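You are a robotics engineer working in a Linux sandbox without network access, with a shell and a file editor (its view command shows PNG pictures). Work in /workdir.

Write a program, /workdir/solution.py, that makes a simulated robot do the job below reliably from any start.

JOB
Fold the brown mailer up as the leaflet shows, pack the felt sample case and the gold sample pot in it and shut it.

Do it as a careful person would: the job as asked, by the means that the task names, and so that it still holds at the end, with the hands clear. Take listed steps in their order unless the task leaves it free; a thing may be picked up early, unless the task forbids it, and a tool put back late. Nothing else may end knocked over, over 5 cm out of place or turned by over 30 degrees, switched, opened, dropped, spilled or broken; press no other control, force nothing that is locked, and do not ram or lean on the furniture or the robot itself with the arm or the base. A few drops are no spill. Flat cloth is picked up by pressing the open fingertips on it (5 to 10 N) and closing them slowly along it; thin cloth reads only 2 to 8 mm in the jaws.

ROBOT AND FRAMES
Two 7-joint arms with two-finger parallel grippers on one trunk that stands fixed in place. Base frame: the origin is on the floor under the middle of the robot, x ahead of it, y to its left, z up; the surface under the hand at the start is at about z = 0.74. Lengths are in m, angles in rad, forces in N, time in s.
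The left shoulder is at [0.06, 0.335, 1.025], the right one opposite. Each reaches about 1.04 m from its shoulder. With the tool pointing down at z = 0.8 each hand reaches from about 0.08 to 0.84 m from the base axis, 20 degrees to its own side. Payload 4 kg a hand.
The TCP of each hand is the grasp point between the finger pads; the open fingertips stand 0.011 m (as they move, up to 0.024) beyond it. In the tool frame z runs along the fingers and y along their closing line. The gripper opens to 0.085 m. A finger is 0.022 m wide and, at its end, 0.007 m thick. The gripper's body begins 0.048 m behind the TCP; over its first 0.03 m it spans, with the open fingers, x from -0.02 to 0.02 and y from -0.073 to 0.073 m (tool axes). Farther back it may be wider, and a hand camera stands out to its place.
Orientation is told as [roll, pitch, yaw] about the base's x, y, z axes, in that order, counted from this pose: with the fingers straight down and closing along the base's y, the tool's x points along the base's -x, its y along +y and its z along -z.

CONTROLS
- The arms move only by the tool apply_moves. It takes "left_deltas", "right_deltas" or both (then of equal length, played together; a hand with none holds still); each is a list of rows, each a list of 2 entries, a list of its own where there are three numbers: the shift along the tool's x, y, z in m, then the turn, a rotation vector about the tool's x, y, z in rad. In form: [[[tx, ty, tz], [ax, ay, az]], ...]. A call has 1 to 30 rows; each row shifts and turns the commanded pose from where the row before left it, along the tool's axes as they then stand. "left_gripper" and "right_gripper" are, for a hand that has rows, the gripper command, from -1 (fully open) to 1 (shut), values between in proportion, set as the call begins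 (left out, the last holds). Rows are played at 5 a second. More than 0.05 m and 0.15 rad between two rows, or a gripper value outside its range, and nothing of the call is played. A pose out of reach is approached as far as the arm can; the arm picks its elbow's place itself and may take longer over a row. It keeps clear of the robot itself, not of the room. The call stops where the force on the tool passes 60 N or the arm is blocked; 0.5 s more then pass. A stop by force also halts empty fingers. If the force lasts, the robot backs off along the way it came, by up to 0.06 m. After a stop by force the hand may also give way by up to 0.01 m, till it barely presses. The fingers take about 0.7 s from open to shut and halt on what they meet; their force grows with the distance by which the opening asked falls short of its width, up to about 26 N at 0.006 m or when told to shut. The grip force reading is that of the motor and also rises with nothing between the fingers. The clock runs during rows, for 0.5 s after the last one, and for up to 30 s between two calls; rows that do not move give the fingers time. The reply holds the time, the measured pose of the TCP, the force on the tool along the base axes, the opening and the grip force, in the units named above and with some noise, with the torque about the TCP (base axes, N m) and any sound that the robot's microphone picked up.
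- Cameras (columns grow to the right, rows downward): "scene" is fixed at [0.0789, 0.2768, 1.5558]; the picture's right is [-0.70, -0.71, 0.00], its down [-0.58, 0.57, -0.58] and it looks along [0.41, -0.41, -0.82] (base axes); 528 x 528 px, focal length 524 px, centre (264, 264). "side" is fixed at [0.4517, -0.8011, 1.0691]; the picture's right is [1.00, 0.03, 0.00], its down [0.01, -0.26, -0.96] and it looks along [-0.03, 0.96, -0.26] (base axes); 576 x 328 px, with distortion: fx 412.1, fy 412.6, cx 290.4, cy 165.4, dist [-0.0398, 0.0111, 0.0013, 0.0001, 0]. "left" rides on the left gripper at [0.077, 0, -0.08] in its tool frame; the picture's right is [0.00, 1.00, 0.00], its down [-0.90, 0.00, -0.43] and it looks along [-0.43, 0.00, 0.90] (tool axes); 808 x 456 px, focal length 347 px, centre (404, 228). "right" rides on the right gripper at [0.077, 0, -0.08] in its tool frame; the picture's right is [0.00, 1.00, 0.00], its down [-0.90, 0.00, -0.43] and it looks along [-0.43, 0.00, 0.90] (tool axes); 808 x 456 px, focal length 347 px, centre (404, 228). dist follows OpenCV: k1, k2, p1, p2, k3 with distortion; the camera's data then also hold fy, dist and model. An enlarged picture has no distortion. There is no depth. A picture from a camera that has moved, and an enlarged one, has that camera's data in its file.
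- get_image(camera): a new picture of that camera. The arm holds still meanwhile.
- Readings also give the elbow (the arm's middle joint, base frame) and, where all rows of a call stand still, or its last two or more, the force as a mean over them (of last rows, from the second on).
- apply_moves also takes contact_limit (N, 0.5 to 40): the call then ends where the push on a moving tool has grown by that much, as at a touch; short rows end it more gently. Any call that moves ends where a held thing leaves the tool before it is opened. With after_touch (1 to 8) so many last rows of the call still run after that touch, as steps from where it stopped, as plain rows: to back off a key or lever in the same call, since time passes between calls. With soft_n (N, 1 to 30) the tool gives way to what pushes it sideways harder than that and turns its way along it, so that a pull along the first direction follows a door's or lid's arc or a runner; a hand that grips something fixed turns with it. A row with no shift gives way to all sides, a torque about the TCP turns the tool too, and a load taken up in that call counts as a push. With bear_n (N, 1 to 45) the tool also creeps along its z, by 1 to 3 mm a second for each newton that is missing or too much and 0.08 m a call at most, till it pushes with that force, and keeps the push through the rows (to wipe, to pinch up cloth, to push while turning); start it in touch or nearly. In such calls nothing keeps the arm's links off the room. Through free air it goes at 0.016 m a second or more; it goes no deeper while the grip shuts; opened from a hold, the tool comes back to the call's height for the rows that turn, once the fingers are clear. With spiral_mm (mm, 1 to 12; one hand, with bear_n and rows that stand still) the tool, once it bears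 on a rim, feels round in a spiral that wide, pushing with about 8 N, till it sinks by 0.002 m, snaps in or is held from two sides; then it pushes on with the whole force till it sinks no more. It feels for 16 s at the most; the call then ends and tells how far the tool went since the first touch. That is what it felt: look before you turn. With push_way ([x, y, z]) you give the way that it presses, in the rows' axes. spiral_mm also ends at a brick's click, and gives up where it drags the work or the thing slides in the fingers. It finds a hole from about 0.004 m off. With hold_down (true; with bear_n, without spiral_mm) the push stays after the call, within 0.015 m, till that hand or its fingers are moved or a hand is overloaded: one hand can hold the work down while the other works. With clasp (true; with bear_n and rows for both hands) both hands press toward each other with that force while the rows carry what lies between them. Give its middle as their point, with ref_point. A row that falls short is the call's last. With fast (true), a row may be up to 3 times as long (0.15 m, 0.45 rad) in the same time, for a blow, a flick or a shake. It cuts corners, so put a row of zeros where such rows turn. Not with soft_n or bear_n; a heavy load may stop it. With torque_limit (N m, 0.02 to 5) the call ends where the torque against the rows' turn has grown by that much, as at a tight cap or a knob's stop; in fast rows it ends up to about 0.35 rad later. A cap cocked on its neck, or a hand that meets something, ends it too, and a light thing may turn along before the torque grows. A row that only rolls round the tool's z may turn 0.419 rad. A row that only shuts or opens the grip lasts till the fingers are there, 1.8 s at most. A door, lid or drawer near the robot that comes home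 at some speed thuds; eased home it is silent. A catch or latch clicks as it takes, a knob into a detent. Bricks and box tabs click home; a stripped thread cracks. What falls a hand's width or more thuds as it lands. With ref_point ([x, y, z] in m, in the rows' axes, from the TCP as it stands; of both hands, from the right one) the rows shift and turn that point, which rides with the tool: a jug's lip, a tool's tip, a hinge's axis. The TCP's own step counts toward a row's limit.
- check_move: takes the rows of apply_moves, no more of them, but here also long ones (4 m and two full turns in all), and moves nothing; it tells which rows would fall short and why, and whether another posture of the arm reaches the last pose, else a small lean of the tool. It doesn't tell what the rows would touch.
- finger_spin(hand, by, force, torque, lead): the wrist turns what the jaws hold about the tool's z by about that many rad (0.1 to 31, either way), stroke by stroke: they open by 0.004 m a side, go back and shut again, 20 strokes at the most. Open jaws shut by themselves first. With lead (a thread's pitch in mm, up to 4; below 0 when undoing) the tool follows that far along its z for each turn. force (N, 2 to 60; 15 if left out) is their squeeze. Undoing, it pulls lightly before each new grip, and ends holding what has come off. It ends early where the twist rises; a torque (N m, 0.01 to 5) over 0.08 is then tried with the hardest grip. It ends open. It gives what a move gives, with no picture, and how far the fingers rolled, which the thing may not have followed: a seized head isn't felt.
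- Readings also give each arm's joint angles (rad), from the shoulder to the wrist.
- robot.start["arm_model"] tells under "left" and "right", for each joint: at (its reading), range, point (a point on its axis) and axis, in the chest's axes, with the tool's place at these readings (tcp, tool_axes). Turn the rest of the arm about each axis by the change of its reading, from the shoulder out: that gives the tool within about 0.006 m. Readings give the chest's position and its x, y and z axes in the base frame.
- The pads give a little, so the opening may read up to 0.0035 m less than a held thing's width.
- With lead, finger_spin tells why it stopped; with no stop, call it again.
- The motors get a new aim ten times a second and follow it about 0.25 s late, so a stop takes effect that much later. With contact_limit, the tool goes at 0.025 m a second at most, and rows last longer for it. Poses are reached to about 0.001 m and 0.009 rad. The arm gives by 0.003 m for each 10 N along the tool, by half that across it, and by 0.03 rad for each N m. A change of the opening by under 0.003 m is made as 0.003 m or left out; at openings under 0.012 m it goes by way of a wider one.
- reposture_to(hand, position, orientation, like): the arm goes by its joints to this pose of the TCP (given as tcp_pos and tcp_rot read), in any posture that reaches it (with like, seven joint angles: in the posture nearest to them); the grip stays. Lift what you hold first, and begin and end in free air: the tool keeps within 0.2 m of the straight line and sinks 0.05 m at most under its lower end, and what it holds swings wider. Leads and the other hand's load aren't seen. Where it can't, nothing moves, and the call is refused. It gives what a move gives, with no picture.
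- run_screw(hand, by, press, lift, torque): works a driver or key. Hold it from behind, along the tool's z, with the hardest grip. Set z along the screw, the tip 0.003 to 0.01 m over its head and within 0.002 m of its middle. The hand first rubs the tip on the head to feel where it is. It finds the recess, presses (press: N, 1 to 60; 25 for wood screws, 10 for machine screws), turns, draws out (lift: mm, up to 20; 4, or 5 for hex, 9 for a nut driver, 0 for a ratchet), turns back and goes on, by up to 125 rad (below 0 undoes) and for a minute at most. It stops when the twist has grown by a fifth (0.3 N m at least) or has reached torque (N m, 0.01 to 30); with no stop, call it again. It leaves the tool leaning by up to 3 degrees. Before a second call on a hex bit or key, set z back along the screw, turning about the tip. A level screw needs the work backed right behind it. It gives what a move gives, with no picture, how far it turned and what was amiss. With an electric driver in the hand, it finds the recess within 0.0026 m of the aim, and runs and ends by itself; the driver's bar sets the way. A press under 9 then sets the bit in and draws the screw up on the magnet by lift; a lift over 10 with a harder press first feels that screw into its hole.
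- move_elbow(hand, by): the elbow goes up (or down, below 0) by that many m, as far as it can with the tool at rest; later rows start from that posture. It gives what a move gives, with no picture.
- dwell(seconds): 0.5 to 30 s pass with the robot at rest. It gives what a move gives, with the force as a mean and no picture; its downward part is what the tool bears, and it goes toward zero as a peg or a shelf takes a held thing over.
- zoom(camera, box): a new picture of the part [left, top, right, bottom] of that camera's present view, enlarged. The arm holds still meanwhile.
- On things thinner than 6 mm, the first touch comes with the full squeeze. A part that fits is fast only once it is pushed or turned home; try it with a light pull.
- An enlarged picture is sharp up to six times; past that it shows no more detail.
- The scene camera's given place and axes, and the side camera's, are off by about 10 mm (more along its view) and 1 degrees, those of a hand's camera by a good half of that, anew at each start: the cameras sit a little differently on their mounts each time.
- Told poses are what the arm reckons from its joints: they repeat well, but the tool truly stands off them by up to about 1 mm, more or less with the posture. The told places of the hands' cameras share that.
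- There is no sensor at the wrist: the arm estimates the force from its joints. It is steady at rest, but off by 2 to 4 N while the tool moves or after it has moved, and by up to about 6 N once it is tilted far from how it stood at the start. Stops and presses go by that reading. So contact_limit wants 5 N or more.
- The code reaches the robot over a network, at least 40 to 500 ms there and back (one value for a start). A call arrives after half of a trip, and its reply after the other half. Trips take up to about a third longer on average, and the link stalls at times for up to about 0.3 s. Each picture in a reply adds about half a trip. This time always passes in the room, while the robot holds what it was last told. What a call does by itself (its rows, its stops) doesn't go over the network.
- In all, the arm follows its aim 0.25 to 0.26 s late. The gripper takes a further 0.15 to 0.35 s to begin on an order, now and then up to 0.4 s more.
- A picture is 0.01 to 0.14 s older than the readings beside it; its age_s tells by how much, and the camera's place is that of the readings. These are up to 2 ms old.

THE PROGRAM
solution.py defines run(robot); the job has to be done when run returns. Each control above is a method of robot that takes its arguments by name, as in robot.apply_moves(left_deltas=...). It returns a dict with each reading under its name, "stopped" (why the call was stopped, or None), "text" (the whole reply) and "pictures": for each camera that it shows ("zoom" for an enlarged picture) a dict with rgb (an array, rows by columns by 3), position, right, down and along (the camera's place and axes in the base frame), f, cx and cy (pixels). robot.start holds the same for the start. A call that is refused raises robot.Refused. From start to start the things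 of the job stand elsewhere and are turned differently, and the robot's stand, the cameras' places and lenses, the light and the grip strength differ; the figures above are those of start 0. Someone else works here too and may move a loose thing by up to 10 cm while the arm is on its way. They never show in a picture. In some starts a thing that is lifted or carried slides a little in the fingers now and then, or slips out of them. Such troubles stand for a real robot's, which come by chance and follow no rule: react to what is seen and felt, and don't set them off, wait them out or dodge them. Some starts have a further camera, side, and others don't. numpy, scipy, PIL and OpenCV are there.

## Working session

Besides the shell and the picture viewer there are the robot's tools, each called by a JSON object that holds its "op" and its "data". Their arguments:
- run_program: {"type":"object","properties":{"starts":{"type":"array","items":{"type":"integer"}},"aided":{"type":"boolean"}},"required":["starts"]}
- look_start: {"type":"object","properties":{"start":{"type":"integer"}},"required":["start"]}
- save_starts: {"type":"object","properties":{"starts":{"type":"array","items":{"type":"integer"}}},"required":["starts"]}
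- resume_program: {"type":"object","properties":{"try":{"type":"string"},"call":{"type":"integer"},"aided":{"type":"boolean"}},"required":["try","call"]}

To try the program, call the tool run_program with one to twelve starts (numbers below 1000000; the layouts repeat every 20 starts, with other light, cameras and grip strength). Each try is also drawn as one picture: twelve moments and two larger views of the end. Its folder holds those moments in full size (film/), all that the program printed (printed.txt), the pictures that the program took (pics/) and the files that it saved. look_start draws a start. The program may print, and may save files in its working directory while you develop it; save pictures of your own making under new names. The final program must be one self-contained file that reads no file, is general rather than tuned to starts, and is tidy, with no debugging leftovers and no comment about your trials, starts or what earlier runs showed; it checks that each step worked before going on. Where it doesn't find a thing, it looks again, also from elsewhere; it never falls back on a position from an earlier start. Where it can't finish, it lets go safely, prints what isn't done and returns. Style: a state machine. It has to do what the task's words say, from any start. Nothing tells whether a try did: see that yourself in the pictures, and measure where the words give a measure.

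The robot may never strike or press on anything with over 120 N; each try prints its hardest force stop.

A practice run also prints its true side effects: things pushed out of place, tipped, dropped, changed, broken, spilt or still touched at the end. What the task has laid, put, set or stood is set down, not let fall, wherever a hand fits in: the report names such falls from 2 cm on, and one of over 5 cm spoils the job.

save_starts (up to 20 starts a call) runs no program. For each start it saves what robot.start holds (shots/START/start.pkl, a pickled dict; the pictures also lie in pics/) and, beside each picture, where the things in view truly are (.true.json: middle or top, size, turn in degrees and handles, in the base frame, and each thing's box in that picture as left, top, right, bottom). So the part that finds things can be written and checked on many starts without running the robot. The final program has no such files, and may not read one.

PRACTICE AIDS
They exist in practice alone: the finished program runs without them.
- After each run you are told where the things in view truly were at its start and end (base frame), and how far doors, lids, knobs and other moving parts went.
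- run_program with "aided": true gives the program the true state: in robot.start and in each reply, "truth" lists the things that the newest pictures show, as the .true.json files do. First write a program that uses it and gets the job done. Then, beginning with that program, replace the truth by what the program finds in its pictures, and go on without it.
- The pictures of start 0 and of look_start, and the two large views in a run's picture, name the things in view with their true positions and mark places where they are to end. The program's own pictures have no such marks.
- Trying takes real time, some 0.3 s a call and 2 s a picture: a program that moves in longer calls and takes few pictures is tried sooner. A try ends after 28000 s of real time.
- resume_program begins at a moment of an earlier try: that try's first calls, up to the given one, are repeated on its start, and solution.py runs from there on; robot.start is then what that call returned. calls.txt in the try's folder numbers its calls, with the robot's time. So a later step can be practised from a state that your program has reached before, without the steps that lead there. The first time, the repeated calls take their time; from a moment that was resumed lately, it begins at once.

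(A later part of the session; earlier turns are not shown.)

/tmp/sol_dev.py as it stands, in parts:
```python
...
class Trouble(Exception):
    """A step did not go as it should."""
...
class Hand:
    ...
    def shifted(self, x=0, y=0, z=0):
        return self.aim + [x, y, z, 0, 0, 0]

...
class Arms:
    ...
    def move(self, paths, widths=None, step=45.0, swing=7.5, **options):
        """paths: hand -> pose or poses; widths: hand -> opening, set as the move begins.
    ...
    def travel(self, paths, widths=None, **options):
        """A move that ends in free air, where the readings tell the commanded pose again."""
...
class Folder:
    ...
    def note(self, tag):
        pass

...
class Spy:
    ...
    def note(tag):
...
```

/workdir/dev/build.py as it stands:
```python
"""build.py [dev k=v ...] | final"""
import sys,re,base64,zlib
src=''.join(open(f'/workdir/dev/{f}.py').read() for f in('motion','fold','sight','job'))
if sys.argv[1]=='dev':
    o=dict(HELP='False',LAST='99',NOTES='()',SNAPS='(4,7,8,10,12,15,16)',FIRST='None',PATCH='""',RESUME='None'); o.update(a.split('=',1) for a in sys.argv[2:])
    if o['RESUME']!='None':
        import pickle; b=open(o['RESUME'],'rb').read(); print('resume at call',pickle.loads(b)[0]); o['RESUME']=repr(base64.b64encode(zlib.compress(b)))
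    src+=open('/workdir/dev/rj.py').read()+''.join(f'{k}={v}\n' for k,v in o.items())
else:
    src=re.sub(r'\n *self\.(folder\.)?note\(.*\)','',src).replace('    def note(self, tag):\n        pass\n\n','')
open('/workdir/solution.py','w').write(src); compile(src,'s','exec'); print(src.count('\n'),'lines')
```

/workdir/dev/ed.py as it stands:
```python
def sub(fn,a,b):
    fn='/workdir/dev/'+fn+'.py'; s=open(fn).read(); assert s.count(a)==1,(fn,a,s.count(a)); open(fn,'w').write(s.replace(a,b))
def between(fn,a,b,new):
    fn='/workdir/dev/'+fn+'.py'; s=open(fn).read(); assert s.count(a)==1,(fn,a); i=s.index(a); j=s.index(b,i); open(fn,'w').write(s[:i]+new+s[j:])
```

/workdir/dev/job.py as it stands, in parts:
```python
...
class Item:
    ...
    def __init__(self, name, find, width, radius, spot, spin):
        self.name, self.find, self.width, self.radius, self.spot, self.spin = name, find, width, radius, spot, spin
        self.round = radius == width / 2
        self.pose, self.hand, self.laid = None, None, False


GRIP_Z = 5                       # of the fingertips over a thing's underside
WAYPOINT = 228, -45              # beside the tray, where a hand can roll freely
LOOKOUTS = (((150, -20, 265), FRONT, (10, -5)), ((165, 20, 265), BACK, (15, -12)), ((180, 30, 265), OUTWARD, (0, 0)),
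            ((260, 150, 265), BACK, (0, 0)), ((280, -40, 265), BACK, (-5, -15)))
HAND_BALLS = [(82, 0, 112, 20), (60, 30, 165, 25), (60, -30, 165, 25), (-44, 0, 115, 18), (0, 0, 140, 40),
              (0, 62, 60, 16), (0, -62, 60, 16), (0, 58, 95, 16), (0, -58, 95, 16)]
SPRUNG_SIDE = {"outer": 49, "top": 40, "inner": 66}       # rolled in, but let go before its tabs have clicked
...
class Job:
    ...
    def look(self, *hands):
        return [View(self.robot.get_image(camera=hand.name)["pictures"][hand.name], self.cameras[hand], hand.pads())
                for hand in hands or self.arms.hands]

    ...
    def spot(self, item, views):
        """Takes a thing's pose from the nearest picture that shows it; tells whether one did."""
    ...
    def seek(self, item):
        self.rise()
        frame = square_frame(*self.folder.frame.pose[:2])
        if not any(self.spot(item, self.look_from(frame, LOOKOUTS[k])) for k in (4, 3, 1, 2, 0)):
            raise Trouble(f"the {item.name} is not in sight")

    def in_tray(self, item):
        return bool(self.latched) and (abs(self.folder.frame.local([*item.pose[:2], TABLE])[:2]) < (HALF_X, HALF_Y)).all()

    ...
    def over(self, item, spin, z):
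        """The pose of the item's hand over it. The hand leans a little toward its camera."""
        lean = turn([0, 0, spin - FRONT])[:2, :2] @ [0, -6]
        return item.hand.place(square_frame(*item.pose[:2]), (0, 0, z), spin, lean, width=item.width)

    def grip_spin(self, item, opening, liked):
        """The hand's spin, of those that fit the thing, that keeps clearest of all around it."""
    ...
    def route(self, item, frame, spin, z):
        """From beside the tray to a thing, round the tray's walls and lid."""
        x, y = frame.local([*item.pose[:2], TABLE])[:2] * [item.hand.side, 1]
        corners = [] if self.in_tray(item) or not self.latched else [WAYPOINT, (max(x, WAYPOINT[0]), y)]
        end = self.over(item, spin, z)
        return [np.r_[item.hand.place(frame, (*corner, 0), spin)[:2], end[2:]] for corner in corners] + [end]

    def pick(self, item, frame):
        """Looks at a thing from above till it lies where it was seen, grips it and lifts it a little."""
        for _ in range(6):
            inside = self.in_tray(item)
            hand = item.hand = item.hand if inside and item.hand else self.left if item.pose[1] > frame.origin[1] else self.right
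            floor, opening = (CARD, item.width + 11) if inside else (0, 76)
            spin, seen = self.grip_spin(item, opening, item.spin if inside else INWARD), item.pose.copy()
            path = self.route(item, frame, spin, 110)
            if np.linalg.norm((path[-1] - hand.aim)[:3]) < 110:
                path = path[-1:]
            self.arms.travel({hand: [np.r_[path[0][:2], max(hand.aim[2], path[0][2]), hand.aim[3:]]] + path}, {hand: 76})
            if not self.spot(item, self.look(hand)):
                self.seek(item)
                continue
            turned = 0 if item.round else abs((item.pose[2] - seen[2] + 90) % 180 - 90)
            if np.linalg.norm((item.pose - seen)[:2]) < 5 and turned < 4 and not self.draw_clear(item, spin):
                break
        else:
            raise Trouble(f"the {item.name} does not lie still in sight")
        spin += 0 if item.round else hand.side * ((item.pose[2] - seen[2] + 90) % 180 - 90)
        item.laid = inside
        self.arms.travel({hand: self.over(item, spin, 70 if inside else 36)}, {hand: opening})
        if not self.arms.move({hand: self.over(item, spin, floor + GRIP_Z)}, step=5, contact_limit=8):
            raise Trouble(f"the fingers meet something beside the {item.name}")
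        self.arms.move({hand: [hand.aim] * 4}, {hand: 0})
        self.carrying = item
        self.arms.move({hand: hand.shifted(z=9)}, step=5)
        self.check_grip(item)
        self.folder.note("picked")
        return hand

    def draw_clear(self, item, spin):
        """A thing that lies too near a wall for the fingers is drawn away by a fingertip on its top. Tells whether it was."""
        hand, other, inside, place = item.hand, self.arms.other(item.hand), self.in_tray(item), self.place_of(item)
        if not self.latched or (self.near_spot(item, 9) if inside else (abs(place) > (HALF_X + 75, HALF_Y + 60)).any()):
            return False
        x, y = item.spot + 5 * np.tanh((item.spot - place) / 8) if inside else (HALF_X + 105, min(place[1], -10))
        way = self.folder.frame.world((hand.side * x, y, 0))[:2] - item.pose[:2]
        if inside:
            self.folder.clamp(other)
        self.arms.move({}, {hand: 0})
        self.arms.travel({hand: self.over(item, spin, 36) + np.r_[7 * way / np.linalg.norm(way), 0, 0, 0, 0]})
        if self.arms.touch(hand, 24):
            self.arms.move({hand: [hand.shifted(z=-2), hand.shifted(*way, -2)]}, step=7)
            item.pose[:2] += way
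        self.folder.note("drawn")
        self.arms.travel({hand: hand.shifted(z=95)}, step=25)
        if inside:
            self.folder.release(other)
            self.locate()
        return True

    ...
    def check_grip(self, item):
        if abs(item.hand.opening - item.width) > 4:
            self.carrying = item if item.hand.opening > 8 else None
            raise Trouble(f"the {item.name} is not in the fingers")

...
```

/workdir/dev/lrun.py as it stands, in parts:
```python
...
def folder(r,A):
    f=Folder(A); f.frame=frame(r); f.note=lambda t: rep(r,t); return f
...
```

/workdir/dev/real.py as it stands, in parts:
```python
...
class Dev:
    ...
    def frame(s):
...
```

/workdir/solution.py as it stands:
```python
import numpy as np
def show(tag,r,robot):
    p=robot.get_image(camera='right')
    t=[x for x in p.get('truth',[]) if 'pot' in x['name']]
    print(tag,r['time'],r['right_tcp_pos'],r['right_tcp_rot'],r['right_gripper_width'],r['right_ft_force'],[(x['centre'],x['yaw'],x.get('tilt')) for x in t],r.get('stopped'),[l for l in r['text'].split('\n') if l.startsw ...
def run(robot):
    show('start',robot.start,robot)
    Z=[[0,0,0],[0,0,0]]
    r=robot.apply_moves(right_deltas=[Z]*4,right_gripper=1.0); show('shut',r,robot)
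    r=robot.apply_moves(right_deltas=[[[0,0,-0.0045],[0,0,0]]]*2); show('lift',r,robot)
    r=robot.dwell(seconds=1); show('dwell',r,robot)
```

```bash
cd /workdir; sed -n 1,250p dev/fold.py
```

```text
# ---------------------------------------------------------------- folding
# The mailer's frame: x along the front wall, y toward the lid, z up from the table (mm).

CARD = 2.8
HALF_X, HALF_Y, WALL, LID = 93.2, 56.5, 59.2, 109.3
FRONT, INWARD, BACK, OUTWARD = -90, -180, -270, -360      # where a hand's camera stands
AT_FRONT = (115, -75, 160), FRONT, (0, 0)                 # stations: fingertips, spin and lean of a waiting hand
AT_BACK = (175, -55, 150), BACK, (14, -18)
BESIDE = (195, 0, 150), OUTWARD, (14, 0)
ABOVE = (190, 0, 250), OUTWARD, (15, 0)
UNFLIP_AT, UNFLIP_LEAN = (215, -60, 150), (8, -22)        # where a wrist is nearly straight and has room to swing
SIDE_X, SIDE_WIDTH = 89.8, 9.6                            # the middle and the thickness of a finished side wall
CREASE_AT = 48, 52, 50                                    # how far from its crease a wall is pushed over
PUSHES = 9.5, 12, 14.5                                    # how far a pad is pushed into a flap's edge
TUCK_IN = 101                                             # from the lid's hinge to the finger that steers the tuck flap
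OVERSHOOT = np.array([0.25, 0.25, 0.5])


class Flap:
    """A panel that lies flat beyond a crease: a point of the crease, the way out, its length."""

    def __init__(self, crease, outward, length=0.0):
        self.crease, self.outward, self.length = np.array(crease, float), np.array(outward, float), length

    def point(self, angle, radius, below=CARD / 2):
        """A point of its underside when it is raised by this angle."""
        out = radius * cos(angle) + below * sin(angle)
        return np.array([*(self.crease + out * self.outward), CARD / 2 + radius * sin(angle) - below * cos(angle)])


class Folder:
    """The moves that fold the mailer."""

    def __init__(self, arms):
        self.arms = arms
        self.frame, self.holder, self.held, self.clamper = None, None, None, None

    def note(self, tag):
        pass

    def at(self, hand, *where, **more):
        return hand.place(self.frame, *where, **more)

    def park(self, stations, frame=None):
        """Takes hands to stations at their sides of the mailer, from where their cameras see it."""
        def pose(hand, station, spin=None):
            return hand.place(frame, station[0], spin or station[1], station[2], width=0)
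        frame, opened = frame or self.frame, [hand for hand, at in stations.items() if at[1] == OUTWARD]
        for hand in stations:
            self.release(hand)
            self.unflip(hand)
        stations = {hand: at for hand, at in stations.items() if abs(hand.aim - pose(hand, at)).max() > 12}
        for hand, station in stations.items():
            spin = hand.spin_in(frame)
            if (station is AT_FRONT) != (spin > -135):
                self.arms.travel({hand: pose(hand, AT_FRONT, spin)})
                if self.unflip(hand):
                    self.arms.travel({hand: pose(hand, AT_FRONT, spin)})
            if station is not AT_FRONT and spin > -135:
                self.arms.travel({hand: [pose(hand, AT_FRONT, BACK), pose(hand, AT_BACK)]})
                if hand is self.arms.left:
                    self.arms.reposture(hand)
        self.arms.travel({hand: pose(hand, station) for hand, station in stations.items()})
        for hand, station in stations.items():
            if self.unflip(hand):
                self.arms.travel({hand: pose(hand, station)})
        self.arms.move({}, {hand: OPEN for hand in opened if hand.width < OPEN})

    def unflip(self, hand):
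        """A wrist that has been straight may come back flipped, and can't roll then. Turns it back; tells if it had to."""
        if not hand.flipped():
            return False
        frame = square_frame(max(self.frame.origin[0], 450), self.frame.origin[1])
        pose = hand.place(frame, UNFLIP_AT, hand.spin_in(frame), UNFLIP_LEAN, width=0)
        self.arms.travel({hand: [pose + [0, 0, max(0, hand.aim[2] - pose[2]), 0, 0, 0], pose]})
        self.arms.reposture(hand)
        return True

    def hold(self, hand, spot, spin, lean, width, force=32):
        """Presses the blank on the table with the fingertips. If it has slid under them, they are set anew."""
        place = self.frame.world((hand.side * spot[0], spot[1], 0))
        if self.holder is hand and np.linalg.norm(place - self.held[0]) < 4:
            return
        self.release(hand)
        above = self.at(hand, (spot[0], spot[1] + 1.2 * min(lean[1], 0), 95), spin, lean, width=width)
        self.arms.travel({hand: [above, self.at(hand, (*spot, 16), spin, lean, width=width)]}, {hand: width})
        if not self.arms.touch(hand, 25) or hand.pose[2] > self.at(hand, (*spot, 9), spin, lean)[2] + width / 2 * sin(abs(lean[1])):
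            raise Trouble("the holding hand does not find the blank")
        self.holder, self.held = hand, (place, above)
        self.arms.bear(hand, force)

    def hold_base(self, hand, spot=(25, -10), lean=(12, -3)):
        self.hold(hand, spot, FRONT, lean, 0)

    def release(self, hand):
        """Takes a hand off the mailer, if it holds it."""
        if self.holder is hand:
            self.holder = None
            self.arms.ease_off(hand, 45)
            self.arms.travel({hand: self.held[1]})
        if self.clamper is hand:
            self.clamper = None
            self.unclamp(hand)

    def slide(self, goal, pairs):
        """Both hands press a fingertip on the blank and take it toward the goal. It lags, so they overshoot."""
        def pose(hand, frame, z):
            x, y, _ = frame.world((*spots[hand], 0))
            return hand.place(square_frame(x, y), (0, 0, z), OUTWARD, (6, np.interp(x, (230, 330), (16, 0))), width=0)
        start, hands = self.frame.pose, self.arms.hands
        way = (goal.pose - start) * (1 + OVERSHOOT) * min(1, 45 / max(abs(goal.yaw - start[2]), 1))
        frames = [table_frame(start + way * [min(1, 2 * t), min(1, 2 * t), t]) for t in np.linspace(0, 1, 7)[1:]]
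        ends = max((pair[::k] for pair in pairs for k in (1, -1)), key=lambda pair: np.subtract(*pair) @ frames[2].axes[1, :2])
        spots, heights = dict(zip(hands, ends)), {}
        self.arms.travel({h: [pose(h, self.frame, z) for z in (110, 14)] for h in hands}, {h: 0 for h in hands})
        for hand in hands:
            if not self.arms.touch(hand):
                raise Trouble("a fingertip does not find the blank")
            heights[hand] = hand.pose[2] - pose(hand, self.frame, 0)[2]
        self.arms.move({h: pose(h, self.frame, heights[h] - 5) for h in hands}, step=5)
        self.arms.move({h: [pose(h, frame, heights[h] - 5) for frame in frames] for h in hands}, step=14)
        self.arms.move({h: h.shifted(z=12) for h in hands})
        self.arms.travel({h: h.shifted(z=120) for h in hands}, {h: 60 for h in hands})
        self.frame = table_frame(start + way / (1 + OVERSHOOT))

    def lift(self, hand, flap, spin, push):
        """Presses a finger pad against the flap's edge and swings the edge off the table."""
        def pose(a, radius):
            return self.at(hand, flap.point(a, radius), spin, 4 * flap.outward, (*(OPEN / 2 * flap.outward), 0), width=OPEN)
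        start = pose(0, flap.length + 7)
        self.arms.travel({hand: [start + [0, 0, z, 0, 0, 0] for z in (75, 12)]}, {hand: OPEN})
        if self.arms.touch(hand):
            level = hand.aim[2] - 0.5 - start[2]
        else:
            level = self.feel_level(hand, start, pose(0, 10)) - 1
        if level > 6:
            raise Trouble("the fingers meet something above the table")
        level = np.array([0, 0, level, 0, 0, 0])
        arc = [pose(a, flap.length - push * min(1, 0.5 + a / 16)) + level for a in (0, 2, 5, 8, 14, *np.linspace(22, 68, 6))]
        self.arms.move({hand: [start + level] + arc}, step=7)
        self.note("lifted")
        self.arms.move({hand: [pose(a, flap.length + 8) for a in (60, 45)]}, step=20)

    def feel_level(self, hand, off_table, on_card):
        """Where a flap overhangs the table's edge, the table's level is felt on the card instead."""
        up = np.array([0, 0, 1, 0, 0, 0])
        self.arms.travel({hand: [off_table + 45 * up, on_card + 45 * up, on_card + 12 * up]})
        if not self.arms.touch(hand):
            raise Trouble("the fingers do not find the card")
        level = hand.aim[2] - on_card[2] - CARD
        self.arms.travel({hand: [on_card + 45 * up, off_table + 45 * up, off_table + 10 * up]})
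        return level

    def crease(self, hand, pose, start):
        """Pushes a wall nearly flat on the base, so that it springs back to upright."""
        self.arms.move({hand: [pose(a) for a in (*range(start, 151, 15), 163)]}, step=12)
        self.arms.press_to(hand, pose(163))
        self.note("creased")
        self.arms.move({hand: [pose(a) for a in (140, 115, 90, 70)]}, step=20)

    def loosen_front(self, hand, push):
        self.lift(hand, Flap((28, -HALF_Y), (0, -1), 58.6), OUTWARD, push)
        self.arms.move({hand: hand.shifted(z=45)})

    def take_flap(self, hand, flap, spin, grip, push):
        """Sets a flap ajar, brings one finger under it, sets it upright and pinches it. Tells whether it holds it."""
        def pose(out, z):
            return self.at(hand, (*(flap.crease + out * flap.outward), z), spin, 12 * flap.outward, (*(30 * flap.outward), 0), width=60)
        self.lift(hand, flap, spin, push)
        self.arms.move({hand: [pose(flap.length + 9, 45), pose(flap.length + 4, 6)]}, {hand: 60})
        self.arms.move({hand: [pose(flap.length - 13, 14), pose(flap.length - 24, 20)]}, step=8)
        self.arms.move({hand: [grip] * 2}, {hand: 0}, step=5)
        self.note("pinched")
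        if hand.pinches() and np.linalg.norm(hand.force) < 17:
            return True
        self.arms.move({hand: [hand.aim] * 2 + [hand.shifted(z=70)]}, {hand: 40})
        return False

    def swing_lid(self, hand, holder, push):
        """Swings the lid and the back wall over by the tuck flap, far enough to get behind them. Tells whether it did."""
        def grip(back, tip, pull=0):
            root = Flap((20, HALF_Y), (0, 1)).point(back, WALL + LID + pull, 0)
            return self.at(hand, root + [0, 22 * cos(back + tip), 22 * sin(back + tip)], OUTWARD,
                           (0, 90 - back - tip), width=CARD)
        self.arms.travel({hand: self.at(hand, (120, 210, 120), OUTWARD)})
        taken = self.take_flap(hand, Flap((20, HALF_Y + WALL + LID), (0, 1), 52.5), OUTWARD, grip(0, 78), push)
        if taken:
            self.hold_side(holder)
            self.arms.move({hand: [grip(b, 78 - 0.8 * b, min(b / 15, 3)) for b in range(10, 131, 10)]}, step=25)
            self.note("swung")
            self.arms.move({hand: [grip(b, 0.6 * (85 - b), 0) for b in (115, 100, 80, 64)]}, step=25)
            self.arms.move({}, {hand: 40})
        self.arms.travel({hand: [hand.drawn_back(60), self.at(hand, (200, 130, 230), OUTWARD, (10, 0))]})
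        return taken

    def hold_side(self, hand):
        self.hold(hand, (185, 0), OUTWARD, (14, 0), 50)

    def back_wall(self, hand, top, radius):
        """Gets behind the leaning lid, whose top edge is at this y and z, and creases the back wall."""
        def pose(at, lean):
            return self.at(hand, at, BACK, (0, lean), (0, -11, 0), width=0)
        flap = Flap((-10, HALF_Y), (0, 1))
        self.arms.move({hand: [pose((60, top[0] + 30, 260), 5), pose((0, top[0] + 31, max(top[1] - 128, 40)), 15),
                               pose((-10, 135, 36), 30)]}, {hand: 0})
        self.note("behind")
        self.crease(hand, lambda a: pose(flap.point(a, radius), np.interp(a, (90, 150), (28, 10))), 60)
        self.arms.travel({hand: [pose((0, 130, 60), 25), pose((215, 125, 120), 10), self.at(hand, (225, 0, 150), BACK, width=0)]})

    def front_wall(self, hand, radius):
        def pose(at):
            return self.at(hand, at, OUTWARD, (10, -6), (0, 6.7, 0), width=0)
        flap = Flap((32, -HALF_Y), (0, -1), 58.6)
        self.arms.travel({hand: [pose((60, -132, 95)), pose((32, -128, 8))]}, {hand: 0})
        self.note("behind")
        self.arms.move({hand: pose((32, -108, 8))}, step=12)
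        self.crease(hand, lambda a: pose(flap.point(a, radius)), 30)
        self.arms.travel({hand: pose((32, -100, 95))})

    def sweep_ear(self, hand, way, spin, low, angles, outward, backward):
        """Sweeps an ear inward, pushing low and sliding upward, so that its wall does not tip over."""
        self.arms.move({hand: [
            self.at(hand, (90 + 38 * cos(a), way * (HALF_Y - 38 * sin(a)), low + np.interp(a, (0, 120), (0, 12))), spin,
                    (np.interp(a, angles, outward), np.interp(a, angles, backward)), width=0)
            for a in range(-75, 121, 15)]}, step=15)
        self.note("ear")

    def back_ear(self, hand):
        def pose(at, lean):
            return self.at(hand, at, OUTWARD, lean, width=0)
        self.arms.travel({hand: [pose((150, -70, 95), (15, 0)), pose((165, 10, 50), (30, 0)), pose((152, 112, 16), (30, 14)),
                                 pose((98, 116, 11), (12, 24))]}, {hand: 0})
        self.sweep_ear(hand, 1, OUTWARD, 11, (-75, -40, -15, 10, 45, 90), (10, 16, 27, 32, 34, 36), (24, 24, 16, 4, -10, -22))
        self.arms.move({hand: [pose((100, 10, 23), (36, -22)), pose((160, -20, 70), (10, -10))]})

    def front_ear(self, hand):
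        def pose(at, lean):
            return self.at(hand, at, BACK, lean, width=0)
        self.arms.travel({hand: [pose((160, -60, 95), (8, -10)), pose((110, -118, 95), (6, -6)), pose((94, -114, 9), (6, -8))]}, {hand: 0})
        self.sweep_ear(hand, -1, BACK, 7, (-45, 0, 90), (6, 12, 22), (-8, -10, -16))
        self.arms.move({hand: [pose((100, -12, 19), (20, -16)), pose((160, -20, 70), (8, -12))]})

    def flatten_side(self, hand):
        """Presses a half-raised side wall back on the table."""
        path = [self.at(hand, (x, -12, z), BACK, (10, -8), width=0) for x, z in ((130, 125), (135, 60), (148, 20), (150, 7))]
        self.arms.travel({hand: path + path[-2::-1]}, {hand: 0}, step=20)

    def raise_side(self, hand, push):
```

```bash
cd /workdir; sed -n 251,500p dev/fold.py
```

```text
        """Pulls the outer wall up by the inner one, clamps the narrow top strip and breaks its crease. Tells whether it did."""
        outer, inner = Flap((HALF_X, -12), (1, 0)), Flap((159.1, -12), (1, 0), 57.2)

        def grip(angle, radius, up, lean=0, inward=0):
            at = outer.point(angle, radius, 0) + up * np.array([sin(lean), 0, cos(lean)]) - [inward, 0, 0]
            return self.at(hand, at, BACK, (lean, np.interp(angle, (0, 45), (-4, -10))), width=CARD)
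        if not self.take_flap(hand, inner, BACK, grip(0, 66, 27), push):
            return False
        self.arms.move({hand: [grip(a, 66, 27 - a / 25, max(0, a - 60) * 0.6) for a in range(15, 91, 15)]}, step=15)
        self.arms.move({hand: grip(90, 66, 20, 18)}, step=2)
        self.note("raised")
        if hand.opening > 10:
            self.arms.move({hand: [hand.aim] * 2 + [grip(45, 66, 50)]}, {hand: 50}, step=12)
            raise Trouble("the outer wall does not come up")
        self.arms.move({hand: hand.shifted(z=min(0, hand.force[2]) / STIFFNESS)}, step=3)
        self.note("eased")
        self.arms.move({hand: [hand.aim] * 2 + [grip(90, 66, 22, 18, 8)]}, {hand: 8}, step=4)
        self.arms.move({hand: [grip(90, 66, 9, 18, 6), grip(90, 59.1, 2.5, 6, 3.5)]}, step=6)
        self.arms.move({hand: [grip(90, 59.1, 2.5, 4)] * 4}, {hand: 0})
        self.note("regrip")
        self.arms.move({hand: [grip(a, 59.1, 2.5, -0.15 * (90 - a)) for a in range(78, 17, -12)]}, step=10)
        self.note("bent")
        self.arms.move({hand: [hand.aim] * 3}, {hand: 24})
        self.note("opened")
        self.arms.move({hand: [self.at(hand, (x, -12, z), BACK, (0, -10)) for x, z in ((134, 47), (121, 62), (103, 78))]}, step=12)
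        self.note("pushed")
        self.arms.move({hand: [hand.shifted(z=60)]}, step=20)
        self.note("left")
        return True

    def roll_side(self, hand):
        """The inner finger rolls the inner wall over and down while the outer one backs the outer wall."""
        self.arms.move({hand: self.at(hand, (210, -12, 130), BACK, (18, 0), width=48)}, {hand: 48})
        self.note("outside")
        for inner, outer in (((186, 62), (231, 44)), ((150, 72), (193, 52)), ((112, 82), (154, 60)), ((78, 73), (120, 49)),
                             ((58, 66), (99, 42)), ((57, 56), (96, 42)), ((60, 38), (95.5, 34)), ((62, 22), (95.5, 22)),
                             ((72, 25), (95.5, 25)), ((82, 29), (95.5, 29))):
            self.astride(hand, inner, outer)
            if inner[0] in (186, 78, 60): self.note("roll")

    def astride(self, hand, inner, outer):
        """Puts one fingertip inside the side wall and one outside it, each at its (x, z)."""
        gap = np.subtract(outer, inner)
        width, (x, z) = np.hypot(*gap), np.add(inner, outer) / 2
        lean = np.degrees(np.arctan2(-gap[1], gap[0]))
        tilt = min(0, -24 + 0.45 * lean + 0.2 * max(x - 90, 0))
        self.arms.move({hand: self.at(hand, (x, -19, z), BACK, (lean, tilt), width=width)}, {hand: width}, step=10)

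    def prop_walls(self, hand):
        """Pushes the front and back walls upright. While they lean out, their ears jam under the side wall's top."""
        def pose(way, y, z):
            return self.at(hand, (25, way * y, z), FRONT, (25, 0), (0, -11 * way, 0), width=0)
        self.arms.travel({hand: [pose(-1, 10, 85), pose(-1, 78, 85), pose(-1, 76, 48)]})
        self.arms.move({hand: pose(-1, HALF_Y - 8, 48)}, step=8)
        self.note("propped")
        self.arms.travel({hand: [pose(-1, 68, 50), pose(-1, 68, 90), pose(-1, 20, 242), pose(1, 112, 242), pose(1, 112, 195)]})
        self.arms.move({hand: pose(1, HALF_Y - 8, 195)}, step=12)
        self.note("propped")
        self.arms.travel({hand: [pose(1, 85, 195), pose(1, 85, 242), pose(-1, 10, 242), pose(-1, 10, 90)]})

    def cage(self, hand, shut, z=29):
        """Shut, the fingers squeeze a side wall, with its tabs over their slots. Open, the inner finger stays where it is."""
        pose = self.at(hand, (SIDE_X + (0 if shut else 2.2), -19, z), BACK, (0, -24), width=SIDE_WIDTH if shut else 14)
        self.arms.move({hand: [pose] * 3}, {hand: 0 if shut else 14})
        self.note("shut" if shut else "open")

    def seat_tabs(self, hand, helper, first):
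        """One hand keeps the inner wall upright while the other presses the wall's top. Tells whether the tabs clicked."""
        def pose(x, z):
            return self.at(helper, (-x, 28, z), FRONT, (np.interp(x, (-20, 70), (20, 50)), -14), (7, 0, -1), width=0)
        self.arms.clicks = 0
        for _ in range(3):
            self.cage(hand, True)
            if not SIDE_WIDTH + 3 < hand.opening < 26:
                break
            self.cage(hand, True, 35)
            self.arms.move({}, {hand: 28})
        if hand.opening > SIDE_WIDTH + 3:
            self.unclamp(hand, 30 + hand.opening / 2)
            return False
        self.holder, strained = None, hand.pose
        self.arms.ease_off(helper, 45)
        x = 88.8 + 1.4 * hand.side * self.frame.axes[:, 0] @ (hand.pose - strained)[:3]      # the tray follows the squeezing hand
        if first:
            self.cage(hand, False)
            self.prop_walls(helper)
            self.cage(hand, True)
        self.arms.travel({helper: [pose(-20, 75), pose(25, 84), pose(65, 78)]})
        for _ in range(6):
            self.arms.travel({helper: pose(x, 73)})
            x += -2 if self.press_top(hand, helper) else 3.5
            if self.arms.clicks:
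                break
        self.arms.travel({helper: [pose(65, 78), pose(25, 84), pose(-20, 100)]})
        if not self.arms.clicks:
            self.hold_base(helper)
        self.unclamp(hand)
        return self.arms.clicks > 0

    def press_top(self, hand, helper):
        """The helper presses the squeezed wall's top, ever harder, and each time the squeeze is let go under it.
        Tells whether the helper stayed on the top; if not, it was too far inward."""
        def on_top():
            return helper.pose[2] > above - 22
        above = helper.aim[2]
        stayed = self.arms.touch(helper, 19)
        self.note("touch")
        for force in (20, 28, 35) if stayed else ():
            self.arms.bear(helper, force)
            self.note("press")
            self.cage(hand, False)
            if on_top():
                self.arms.bear(helper, 41 if self.arms.clicks else force + 3)
                self.note("press")
            stayed = on_top()
            if self.arms.clicks or not stayed:
                break
            self.arms.bear(helper, 8)
            self.cage(hand, True)
        self.arms.ease_off(helper, above + 3 - min(helper.pose[2], helper.aim[2]))
        self.cage(hand, True)
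        return stayed

    def clamp(self, hand):
        """Holds the tray by a side wall."""
        def pose(x, z):
            return self.at(hand, (x, -16 - 0.5 * (z - 24), z), BACK, (0, -26), width=SIDE_WIDTH)
        if self.clamper is hand:
            return
        self.arms.travel({hand: [pose(130, 100), pose(SIDE_X, 85)]}, {hand: 34}, step=25)
        free = self.arms.move({hand: pose(SIDE_X, 24)}, step=5, contact_limit=10)
        if free:
            self.arms.move({hand: [hand.aim] * 3}, {hand: 0})
        if not free or abs(hand.opening - SIDE_WIDTH) > 3.5:
            raise Trouble("the side wall is not between the fingers")
        self.clamper = hand

    def carry(self, hand, goal):
        """Takes the tray to another place."""
        self.clamp(hand)
        self.frame = goal
        self.arms.move({hand: self.at(hand, (SIDE_X, -16, 24), BACK, (0, -26), width=SIDE_WIDTH)}, step=12, swing=3)

    def unclamp(self, hand, width=30):
        self.arms.move({}, {hand: width})
        self.arms.travel({hand: [hand.drawn_back(70), self.at(hand, (160, -55, 120), BACK, (5, -15), width=0)]})

    def fold_wing(self, hand):
        """Sweeps a wing flat against the upright lid, so that it springs back to square."""
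        def pose(angle, radius=38, up=0, push=0):
            lean = np.interp(angle, (0, 60, 110, 150), (28, 36, 36, 26)), np.interp(angle, (0, 45, 90, 150), (12, 4, -12, -20))
            z = np.interp(angle, (45, 130), (100, 116)) + up
            return self.at(hand, (82.1 + radius * cos(angle), HALF_Y + 2 + push - radius * sin(angle), z), BACK, lean, width=0)
        self.arms.travel({hand: [pose(10, 125, 40), pose(-30, 100), pose(-50, 50)]}, {hand: 0})
        self.note("behind")
        self.arms.move({hand: [pose(a) for a in range(-45, 151, 15)] + [pose(165, 40, 0, 24)]}, step=14)
        self.note("flat")
        self.arms.move({hand: [pose(135, 42), pose(105, 46), pose(80, 62), pose(50, 130, 30)]}, step=20)
        self.note("wing")

    def fold_tuck(self, hand, tilt):
        """Pinches the tuck flap of a lid that tilts back so far, and bends it forward while the lid gives way."""
        def pose(back, lean, radius=16, width=CARD):
            at = (35, HALF_Y + 2 + LID * sin(back) - radius * sin(lean), 60.6 + LID * cos(back) + radius * cos(lean))
            spin, aslant = spin_and_lean(leaning((0, -lean)) @ leaning((12, 0)))
            return self.at(hand, at, OUTWARD + spin, aslant, width=width)
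        self.arms.travel({hand: [self.at(hand, *ABOVE, width=0), pose(tilt, 8, 85, 60), pose(tilt, 8, 16, 60)]}, {hand: 60})
        self.arms.move({hand: [pose(tilt + 2, 8)] * 4}, {hand: 0})
        if not hand.pinches():
            raise Trouble("the tuck flap is not between the fingers")
        self.arms.move({hand: [pose(34 * t, 8 + 56 * t) for t in np.linspace(0.2, 1, 5)]}, step=12)
        self.note("tuck")
        self.arms.move({hand: [pose(22, 46), pose(8, 36)]}, step=20)
        self.arms.move({}, {hand: 40})
        self.arms.travel({hand: [hand.drawn_back(30), pose(4, 15, 85, 40), self.at(hand, *ABOVE, width=0)]})

    def stop_pose(self, hand, at=(22, HALF_Y + CARD / 2, 48), lean=50):
        return self.at(hand, at, BACK, (lean, 12), (0, -11, 0), width=0)

    def back_stop(self, hand):
        """Sets the fingertips against the back wall, so that the tray can't slide away. Gives the way back."""
        way = [self.stop_pose(hand, *step) for step in (((165, 20, 110), 25), ((140, 85, 55), 36), ((35, 75, 48), 50))]
        self.arms.travel({hand: way + [self.stop_pose(hand)]}, {hand: 0}, step=30)
        return way[::-1]

    def shut_lid(self, hand, stop):
        """The front finger folds the tuck flap in and draws it down; the rear one follows on the lid."""
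        def front(angle, radius, lean=0):
            at = -20, HALF_Y - radius * cos(angle), 60.6 + radius * sin(angle)
            return self.at(hand, at, OUTWARD, (0, lean), (0, -25, 0), width=50)

        def rear(y, z, lean=-3, width=OPEN):
            return self.at(hand, (-20, y, z), OUTWARD, (0, lean), (0, width / 2, 0), width=width)
        self.arms.travel({hand: [front(94, 205), front(97, 160)]}, {hand: 50})
        self.arms.move({hand: [front(*way) for way in ((88, 134), (76, 124), (57, 124), (45, 122), (33, 112), (25, TUCK_IN))]}, step=8)
        self.note("closing")
        backward = np.r_[self.frame.axes[:, 1], 0, 0, 0]
        for _ in range(2):
            self.arms.press_to(hand, front(25, TUCK_IN) + backward * (backward @ (stop.pose - self.stop_pose(stop))), 14)
        self.note("bent")
        more = hand.aim - front(25, TUCK_IN)
        self.arms.move({hand: [front(angle, TUCK_IN + out, lean) + more for angle, out, lean in ((17, 0, -5), (9, 0, -9), (3, 3, -12))]}, step=6)
        self.note("closing")
        self.arms.move({hand: [rear(4, 72, -5, 62)] * 2}, {hand: 62})
        self.note("closing")
        self.arms.move({hand: [rear(3, 68)] * 2}, {hand: OPEN})
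        self.arms.move({hand: rear(2, 60)}, step=4)
        self.note("pressed")
        self.arms.move({hand: rear(2, 75)}, step=3)
        self.arms.travel({hand: rear(2, 150)})

    def stand_lid_up(self, hand, holder, edge):
        """One hand holds a side wall down; the other pushes the lid back by the tuck flap's edge, at this y and z."""
        def hold(x, z):
            return self.at(holder, (x, -40, z), BACK, (45, -8), (6.7, 0, 0), width=0)

        def push(angle, out=0):
            at = -25, HALF_Y - (radius + out) * sin(angle), 40 + radius * cos(angle)
            return self.at(hand, at, OUTWARD, (10, -10), (0, 6.7, 0), width=0)
        radius, start = np.hypot(*(edge - (HALF_Y, 60.6))), np.degrees(np.arctan2(HALF_Y - edge[0], edge[1] - 60.6))
        self.arms.travel({holder: [hold(150, 110), hold(91.5, 76)]}, {holder: 0}, step=25)
        if not self.arms.touch(holder):
            raise Trouble("the holding hand does not find the side wall")
        self.arms.bear(holder, 22)
        self.note("held")
        before = push(start) - np.r_[25 * self.frame.axes[:, 1], 0, 0, 0]
        self.arms.travel({hand: [np.r_[before[:2], hand.aim[2], before[3:]], before]}, {hand: 0})
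        self.note("before")
        self.arms.move({hand: [push(angle) for angle in np.linspace(start, -16, 9)]}, step=14)
        self.note("back")
        self.arms.travel({hand: [push(0), push(25), push(25) + [0, 0, 80, 0, 0, 0], self.at(hand, *ABOVE, width=0)]}, step=25)
        self.arms.ease_off(holder, 20)
        self.arms.travel({holder: hold(150, 110)})

    def press_lid(self, hand):
        """Presses the lid's front edge down. Tells whether it got home."""
        def pose(z):
            return self.at(hand, (0, -36, z), OUTWARD, width=0)
        self.arms.travel({hand: [pose(150), pose(88)]}, {hand: 0})
        self.arms.move({hand: pose(57)}, step=3, contact_limit=14)
        home = hand.pose[2] < pose(67)[2]
        self.note("home")
        self.arms.travel({hand: [pose(70), pose(150)]}, step=15)
        return home
```

```bash
cd /workdir; cat dev/ed.py; python - <<'E'
import sys; sys.path.insert(0,'dev'); from ed import *
between('job','    def pick(self, item, frame):','    def draw_clear(self, item, spin):','''    def pick(self, item, frame):
        """Comes down on a thing, anew each time that it is not where it was seen, grips it and lifts it a little."""
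        wary = True
        for _ in range(7):
            inside = self.in_tray(item)
            hand = item.hand = item.hand if inside and item.hand else self.left if item.pose[1] > frame.origin[1] else self.right
            opening = item.width + 11 if inside else 76
            spin, seen = self.grip_spin(item, opening, item.spin if inside else INWARD), item.pose.copy()
            path = self.route(item, frame, spin, 110)
            if np.linalg.norm((path[-1] - hand.aim)[:3]) < 110:
                path = path[-1:]
            self.arms.travel({hand: [np.r_[path[0][:2], max(hand.aim[2], path[0][2]), hand.aim[3:]]] + path}, {hand: 76})
            if not self.spot(item, self.look(hand)):
                self.seek(item)
            elif item.lies_at(seen) and not self.draw_clear(item, spin):
                aimed = item.pose.copy()
                if self.straddle(item, spin + hand.side * item.turned_from(seen), opening, wary):
                    break
                wary = not (self.spot(item, self.look(hand)) and item.lies_at(aimed))
        else:
            raise Trouble(f"the {item.name} does not lie still in sight")
        item.laid = inside
        self.arms.move({hand: [hand.aim] * 4}, {hand: 0})
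        self.carrying = item
        self.arms.move({hand: hand.shifted(z=9)}, step=5)
        self.check_grip(item)
        self.folder.note("picked")
        return hand

    def straddle(self, item, spin, opening, wary):
        """Lowers the open fingers round a thing; if wary, with a look from just over it and one from the bottom.
        Tells whether it lies between them. If not, they go back up."""
        def still_there():
            pose = item.find(self.look(hand)[0], floor) if wary else item.pose
            self.folder.note(f"close {wary} {pose if pose is None else (pose - item.pose).round(1)}")
            return pose is not None and item.lies_at(pose, 8)
        hand, floor = item.hand, CARD if self.in_tray(item) else 0
        self.arms.travel({hand: self.over(item, spin, 70 if floor else 36)}, {hand: opening})
        if still_there() and self.arms.move({hand: self.over(item, spin, floor + GRIP_Z)}, step=5, contact_limit=8) and still_there():
            return True
        self.arms.travel({hand: self.over(item, spin, 110)}, step=25)
        return False

''')
sub('job','''        self.pose, self.hand, self.laid = None, None, False
''','''        self.pose, self.hand, self.laid = None, None, False

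    def turned_from(self, pose):
        return 0 if self.round else (self.pose[2] - pose[2] + 90) % 180 - 90

    def lies_at(self, pose, within=5):
        """Whether it lies within so many mm, and degrees, of this pose."""
        return np.linalg.norm((self.pose - pose)[:2]) < within and abs(self.turned_from(pose)) < within
''')
E
grep -n "def pick" -A3 dev/job.py; grep -n "def draw_clear" -B3 dev/job.py;  python dev/build.py dev 'SNAPS=()' RESUME=runs/059_start506/state1.pkl LAST=1
```

```text
def sub(fn,a,b):
    fn='/workdir/dev/'+fn+'.py'; s=open(fn).read(); assert s.count(a)==1,(fn,a,s.count(a)); open(fn,'w').write(s.replace(a,b))
def between(fn,a,b,new):
    fn='/workdir/dev/'+fn+'.py'; s=open(fn).read(); assert s.count(a)==1,(fn,a); i=s.index(a); j=s.index(b,i); open(fn,'w').write(s[:i]+new+s[j:])
396:    def pick(self, item, frame):
397-        """Comes down on a thing, anew each time that it is not where it was seen, grips it and lifts it a little."""
398-        wary = True
399-        for _ in range(7):
436-        self.arms.travel({hand: self.over(item, spin, 110)}, step=25)
437-        return False
438-
439:    def draw_clear(self, item, spin):
resume at call 18
1792 lines
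```

```bash
cd /workdir; python - <<'E'
import sys; sys.path.insert(0,'dev'); from ed import *
sub('job','for k in (4, 3, 1, 2, 0))','for k in (4, 3, 1, 2))')
E
python dev/build.py dev 'SNAPS=()' RESUME=runs/059_start506/state1.pkl LAST=1
```

```text
resume at call 18
1792 lines
```

{"op": "resume_program", "data": {"try": "059_start506", "call": 18, "aided": true}}

```text
start 506: the program ran to its end; ended at 77 s after 43 calls; force stops 0; side effects: none; picture: runs/061_start506/film.png
truly, at the start (base frame, m): brown mailer middle [0.371, -0.07, 0.741], turned -55.0 degrees; felt sample case middle [0.435, 0.228, 0.748], turned -68.0 degrees; brown mailer inside top [0.374, -0.067, 0.743], turned -55.0 degrees; gold sample pot middle [0.604, -0.263, 0.748], turned -4.0 degrees; brown mailer right inner wall middle [0.478, -0.224, 0.741], turned to 0.0 degrees (shut 90.0, open 0.0); brown mailer right wall top middle [0.459, -0.198, 0.741], turned to 0.0 degrees (shut 90.0, open 0.0); brown mailer right outer wall middle [0.441, -0.171, 0.741], turned to -0.0 degrees (shut 90.0, open 0.0); brown mailer right back ear middle [0.506, -0.116, 0.741], turned to 0.0 degrees (shut 90.0, open 0.0); brown mailer right front ear middle [0.366, -0.212, 0.741], turned to -0.0 degrees (shut 90.0, open 0.0); brown mailer left lid wing middle [0.453, 0.113, 0.741], turned to 0.0 degrees (shut 90.0, open 0.0); brown mailer right lid wing middle [0.571, -0.058, 0.741], turned to 0.0 degrees (shut 90.0, open 0.0); brown mailer left back ear middle [0.375, 0.073, 0.741], turned to 0.0 degrees (shut 90.0, open 0.0); brown mailer lid middle [0.511, 0.027, 0.741], turned to -0.0 degrees (shut 90.0, open 0.0); brown mailer back wall middle [0.442, -0.021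, 0.741], turned to -0.0 degrees (shut 90.0, open 0.0); brown mailer tuck flap middle [0.578, 0.073, 0.741], turned to -0.0 degrees (shut 90.0, open 0.0); brown mailer left outer wall middle [0.301, 0.032, 0.741], turned to -0.0 degrees (shut 90.0, open 0.0)
truly, at the end (base frame, m): brown mailer middle [0.371, -0.07, 0.741], turned -55.0 degrees; felt sample case middle [0.435, 0.25, 0.748], turned -69.0 degrees; brown mailer inside top [0.374, -0.067, 0.743], turned -55.0 degrees; gold sample pot middle [0.562, -0.3, 0.748], turned -7.0 degrees; brown mailer right front ear middle [0.366, -0.212, 0.741], turned to -0.0 degrees (shut 90.0, open 0.0); brown mailer left inner wall middle [0.264, 0.085, 0.741], turned to 0.0 degrees (shut 90.0, open 0.0); brown mailer left back ear middle [0.375, 0.073, 0.741], turned to 0.0 degrees (shut 90.0, open 0.0); brown mailer left wall top middle [0.282, 0.059, 0.741], turned to 0.0 degrees (shut 90.0, open 0.0); brown mailer left outer wall middle [0.301, 0.032, 0.741], turned to -0.0 degrees (shut 90.0, open 0.0); brown mailer left lid wing middle [0.453, 0.113, 0.741], turned to 0.0 degrees (shut 90.0, open 0.0); brown mailer front wall middle [0.3, -0.118, 0.741], turned to 0.0 degrees (shut 90.0, open 0.0); brown mailer right outer wall middle [0.441, -0.171, 0.741], turned to -0.0 degrees (shut 90.0, open 0.0); brown mailer right wall top middle [0.459, -0.198, 0.741], turned to 0.0 degrees (shut 90.0, open 0.0); brown mailer right inner wall middle [0.478, -0.224, 0.741], turned to 0.0 degrees (shut 90.0, open 0.0); brown mailer left front ear middle [0.236, -0.023, 0.741], turned to -0.0 degrees (shut 90.0, open 0.0); brown mailer back wall middle [0.442, -0.021, 0.741], turned to -0.0 degrees (shut 90.0, open 0.0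)
truly, parts that move: brown mailer right inner wall turns from 90 (shut) to 0 (open) degrees: 0 at the start, 0 to 0 on the way, 0 at the end; brown mailer right wall top turns from 90 (shut) to 0 (open) degrees: 0 at the start, 0 to 0 on the way, 0 at the end; brown mailer right outer wall turns from 90 (shut) to 0 (open) degrees: -0 at the start, -0 to -0 on the way, -0 at the end; brown mailer right back ear turns from 90 (shut) to 0 (open) degrees: 0 at the start, 0 to 0 on the way, 0 at the end; brown mailer right front ear turns from 90 (shut) to 0 (open) degrees: -0 at the start, -0 to -0 on the way, -0 at the end; brown mailer left lid wing turns from 90 (shut) to 0 (open) degrees: 0 at the start, 0 to 0 on the way, 0 at the end; brown mailer right lid wing turns from 90 (shut) to 0 (open) degrees: 0 at the start, 0 to 0 on the way, 0 at the end; brown mailer left back ear turns from 90 (shut) to 0 (open) degrees: 0 at the start, 0 to 0 on the way, 0 at the end
```

```bash
cd /workdir; cat runs/061_start506/log.txt | bash /tmp/lg; ls runs/061_start506/pics | grep png | tr '\n' ' '
```

```text
    spot  pot True [ 604.6 -263.9    0. ] [ 604. -263.  748.] -4.0 0
  close True [-41.4 -25.    0. ] #22 t27 [371 -70] -55.0 0  L[2,-2,0]w85 R[1,0,0]w76 E193 q6 [1.3 1.2]
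    spot  pot True [ 560.1 -291.1    0. ] [ 560. -291.  748.] -7.0 0
    spot  pot True [ 560.5 -291.6    0. ] [ 560. -291.  748.] -7.0 0
  close True [0.6 1.3 0. ] #28 t32 [371 -70] -55.0 0  L[2,-1,0]w85 R[2,0,3]w76 E193 q6 [1.3 1.1]
  close True [1.  2.1 0. ] #30 t34 [371 -70] -55.0 0  L[2,-1,0]w85 R[0,1,0]w76 E193 q6 [1.3 1. ]
  picked   #32 t38 [371 -70] -55.0 0  L[2,-1,0]w85 R[0,1,-2]w44 E193 q6 [1.3 1. ]
    spot  pot True [ 562.  -300.2    0. ] [ 562. -300.  748.] -7.0 0
    spot case True [435.6 227.5 110.9] [435. 228. 748.] -68.0 0
  close True [0.2 0.4 0.4] #47 t58 [371 -70] -55.0 0  L[0,-1,1]w76 R[0,-1,-2]w76 E292 q6 [0.6 1. ]
  close True [0.2 0.6 0.6] #49 t61 [371 -70] -55.0 0  L[2,-1,0]w76 R[0,-1,-2]w76 E230 q6 [0.6 1.2]
  picked   #51 t64 [371 -70] -55.0 0  L[0,-1,0]w42 R[0,-1,-2]w76 E230 q6 [0.6 1.2]
    spot case True [435.3 249.8 111.1] [435. 250. 748.] -69.0 0
1 make room #61 t76 [371 -70] -55.0 0  L[0,0,1]w77 R[0,-1,-2]w76 E311 q6 [0.5 1.2]
022_right.png 025_right.png 027_right.png 029_right.png 031_right.png 034_right.png 036_right.png 046_right.png 055_left.png 057_left.png 060_left.png 069_left.png 
```

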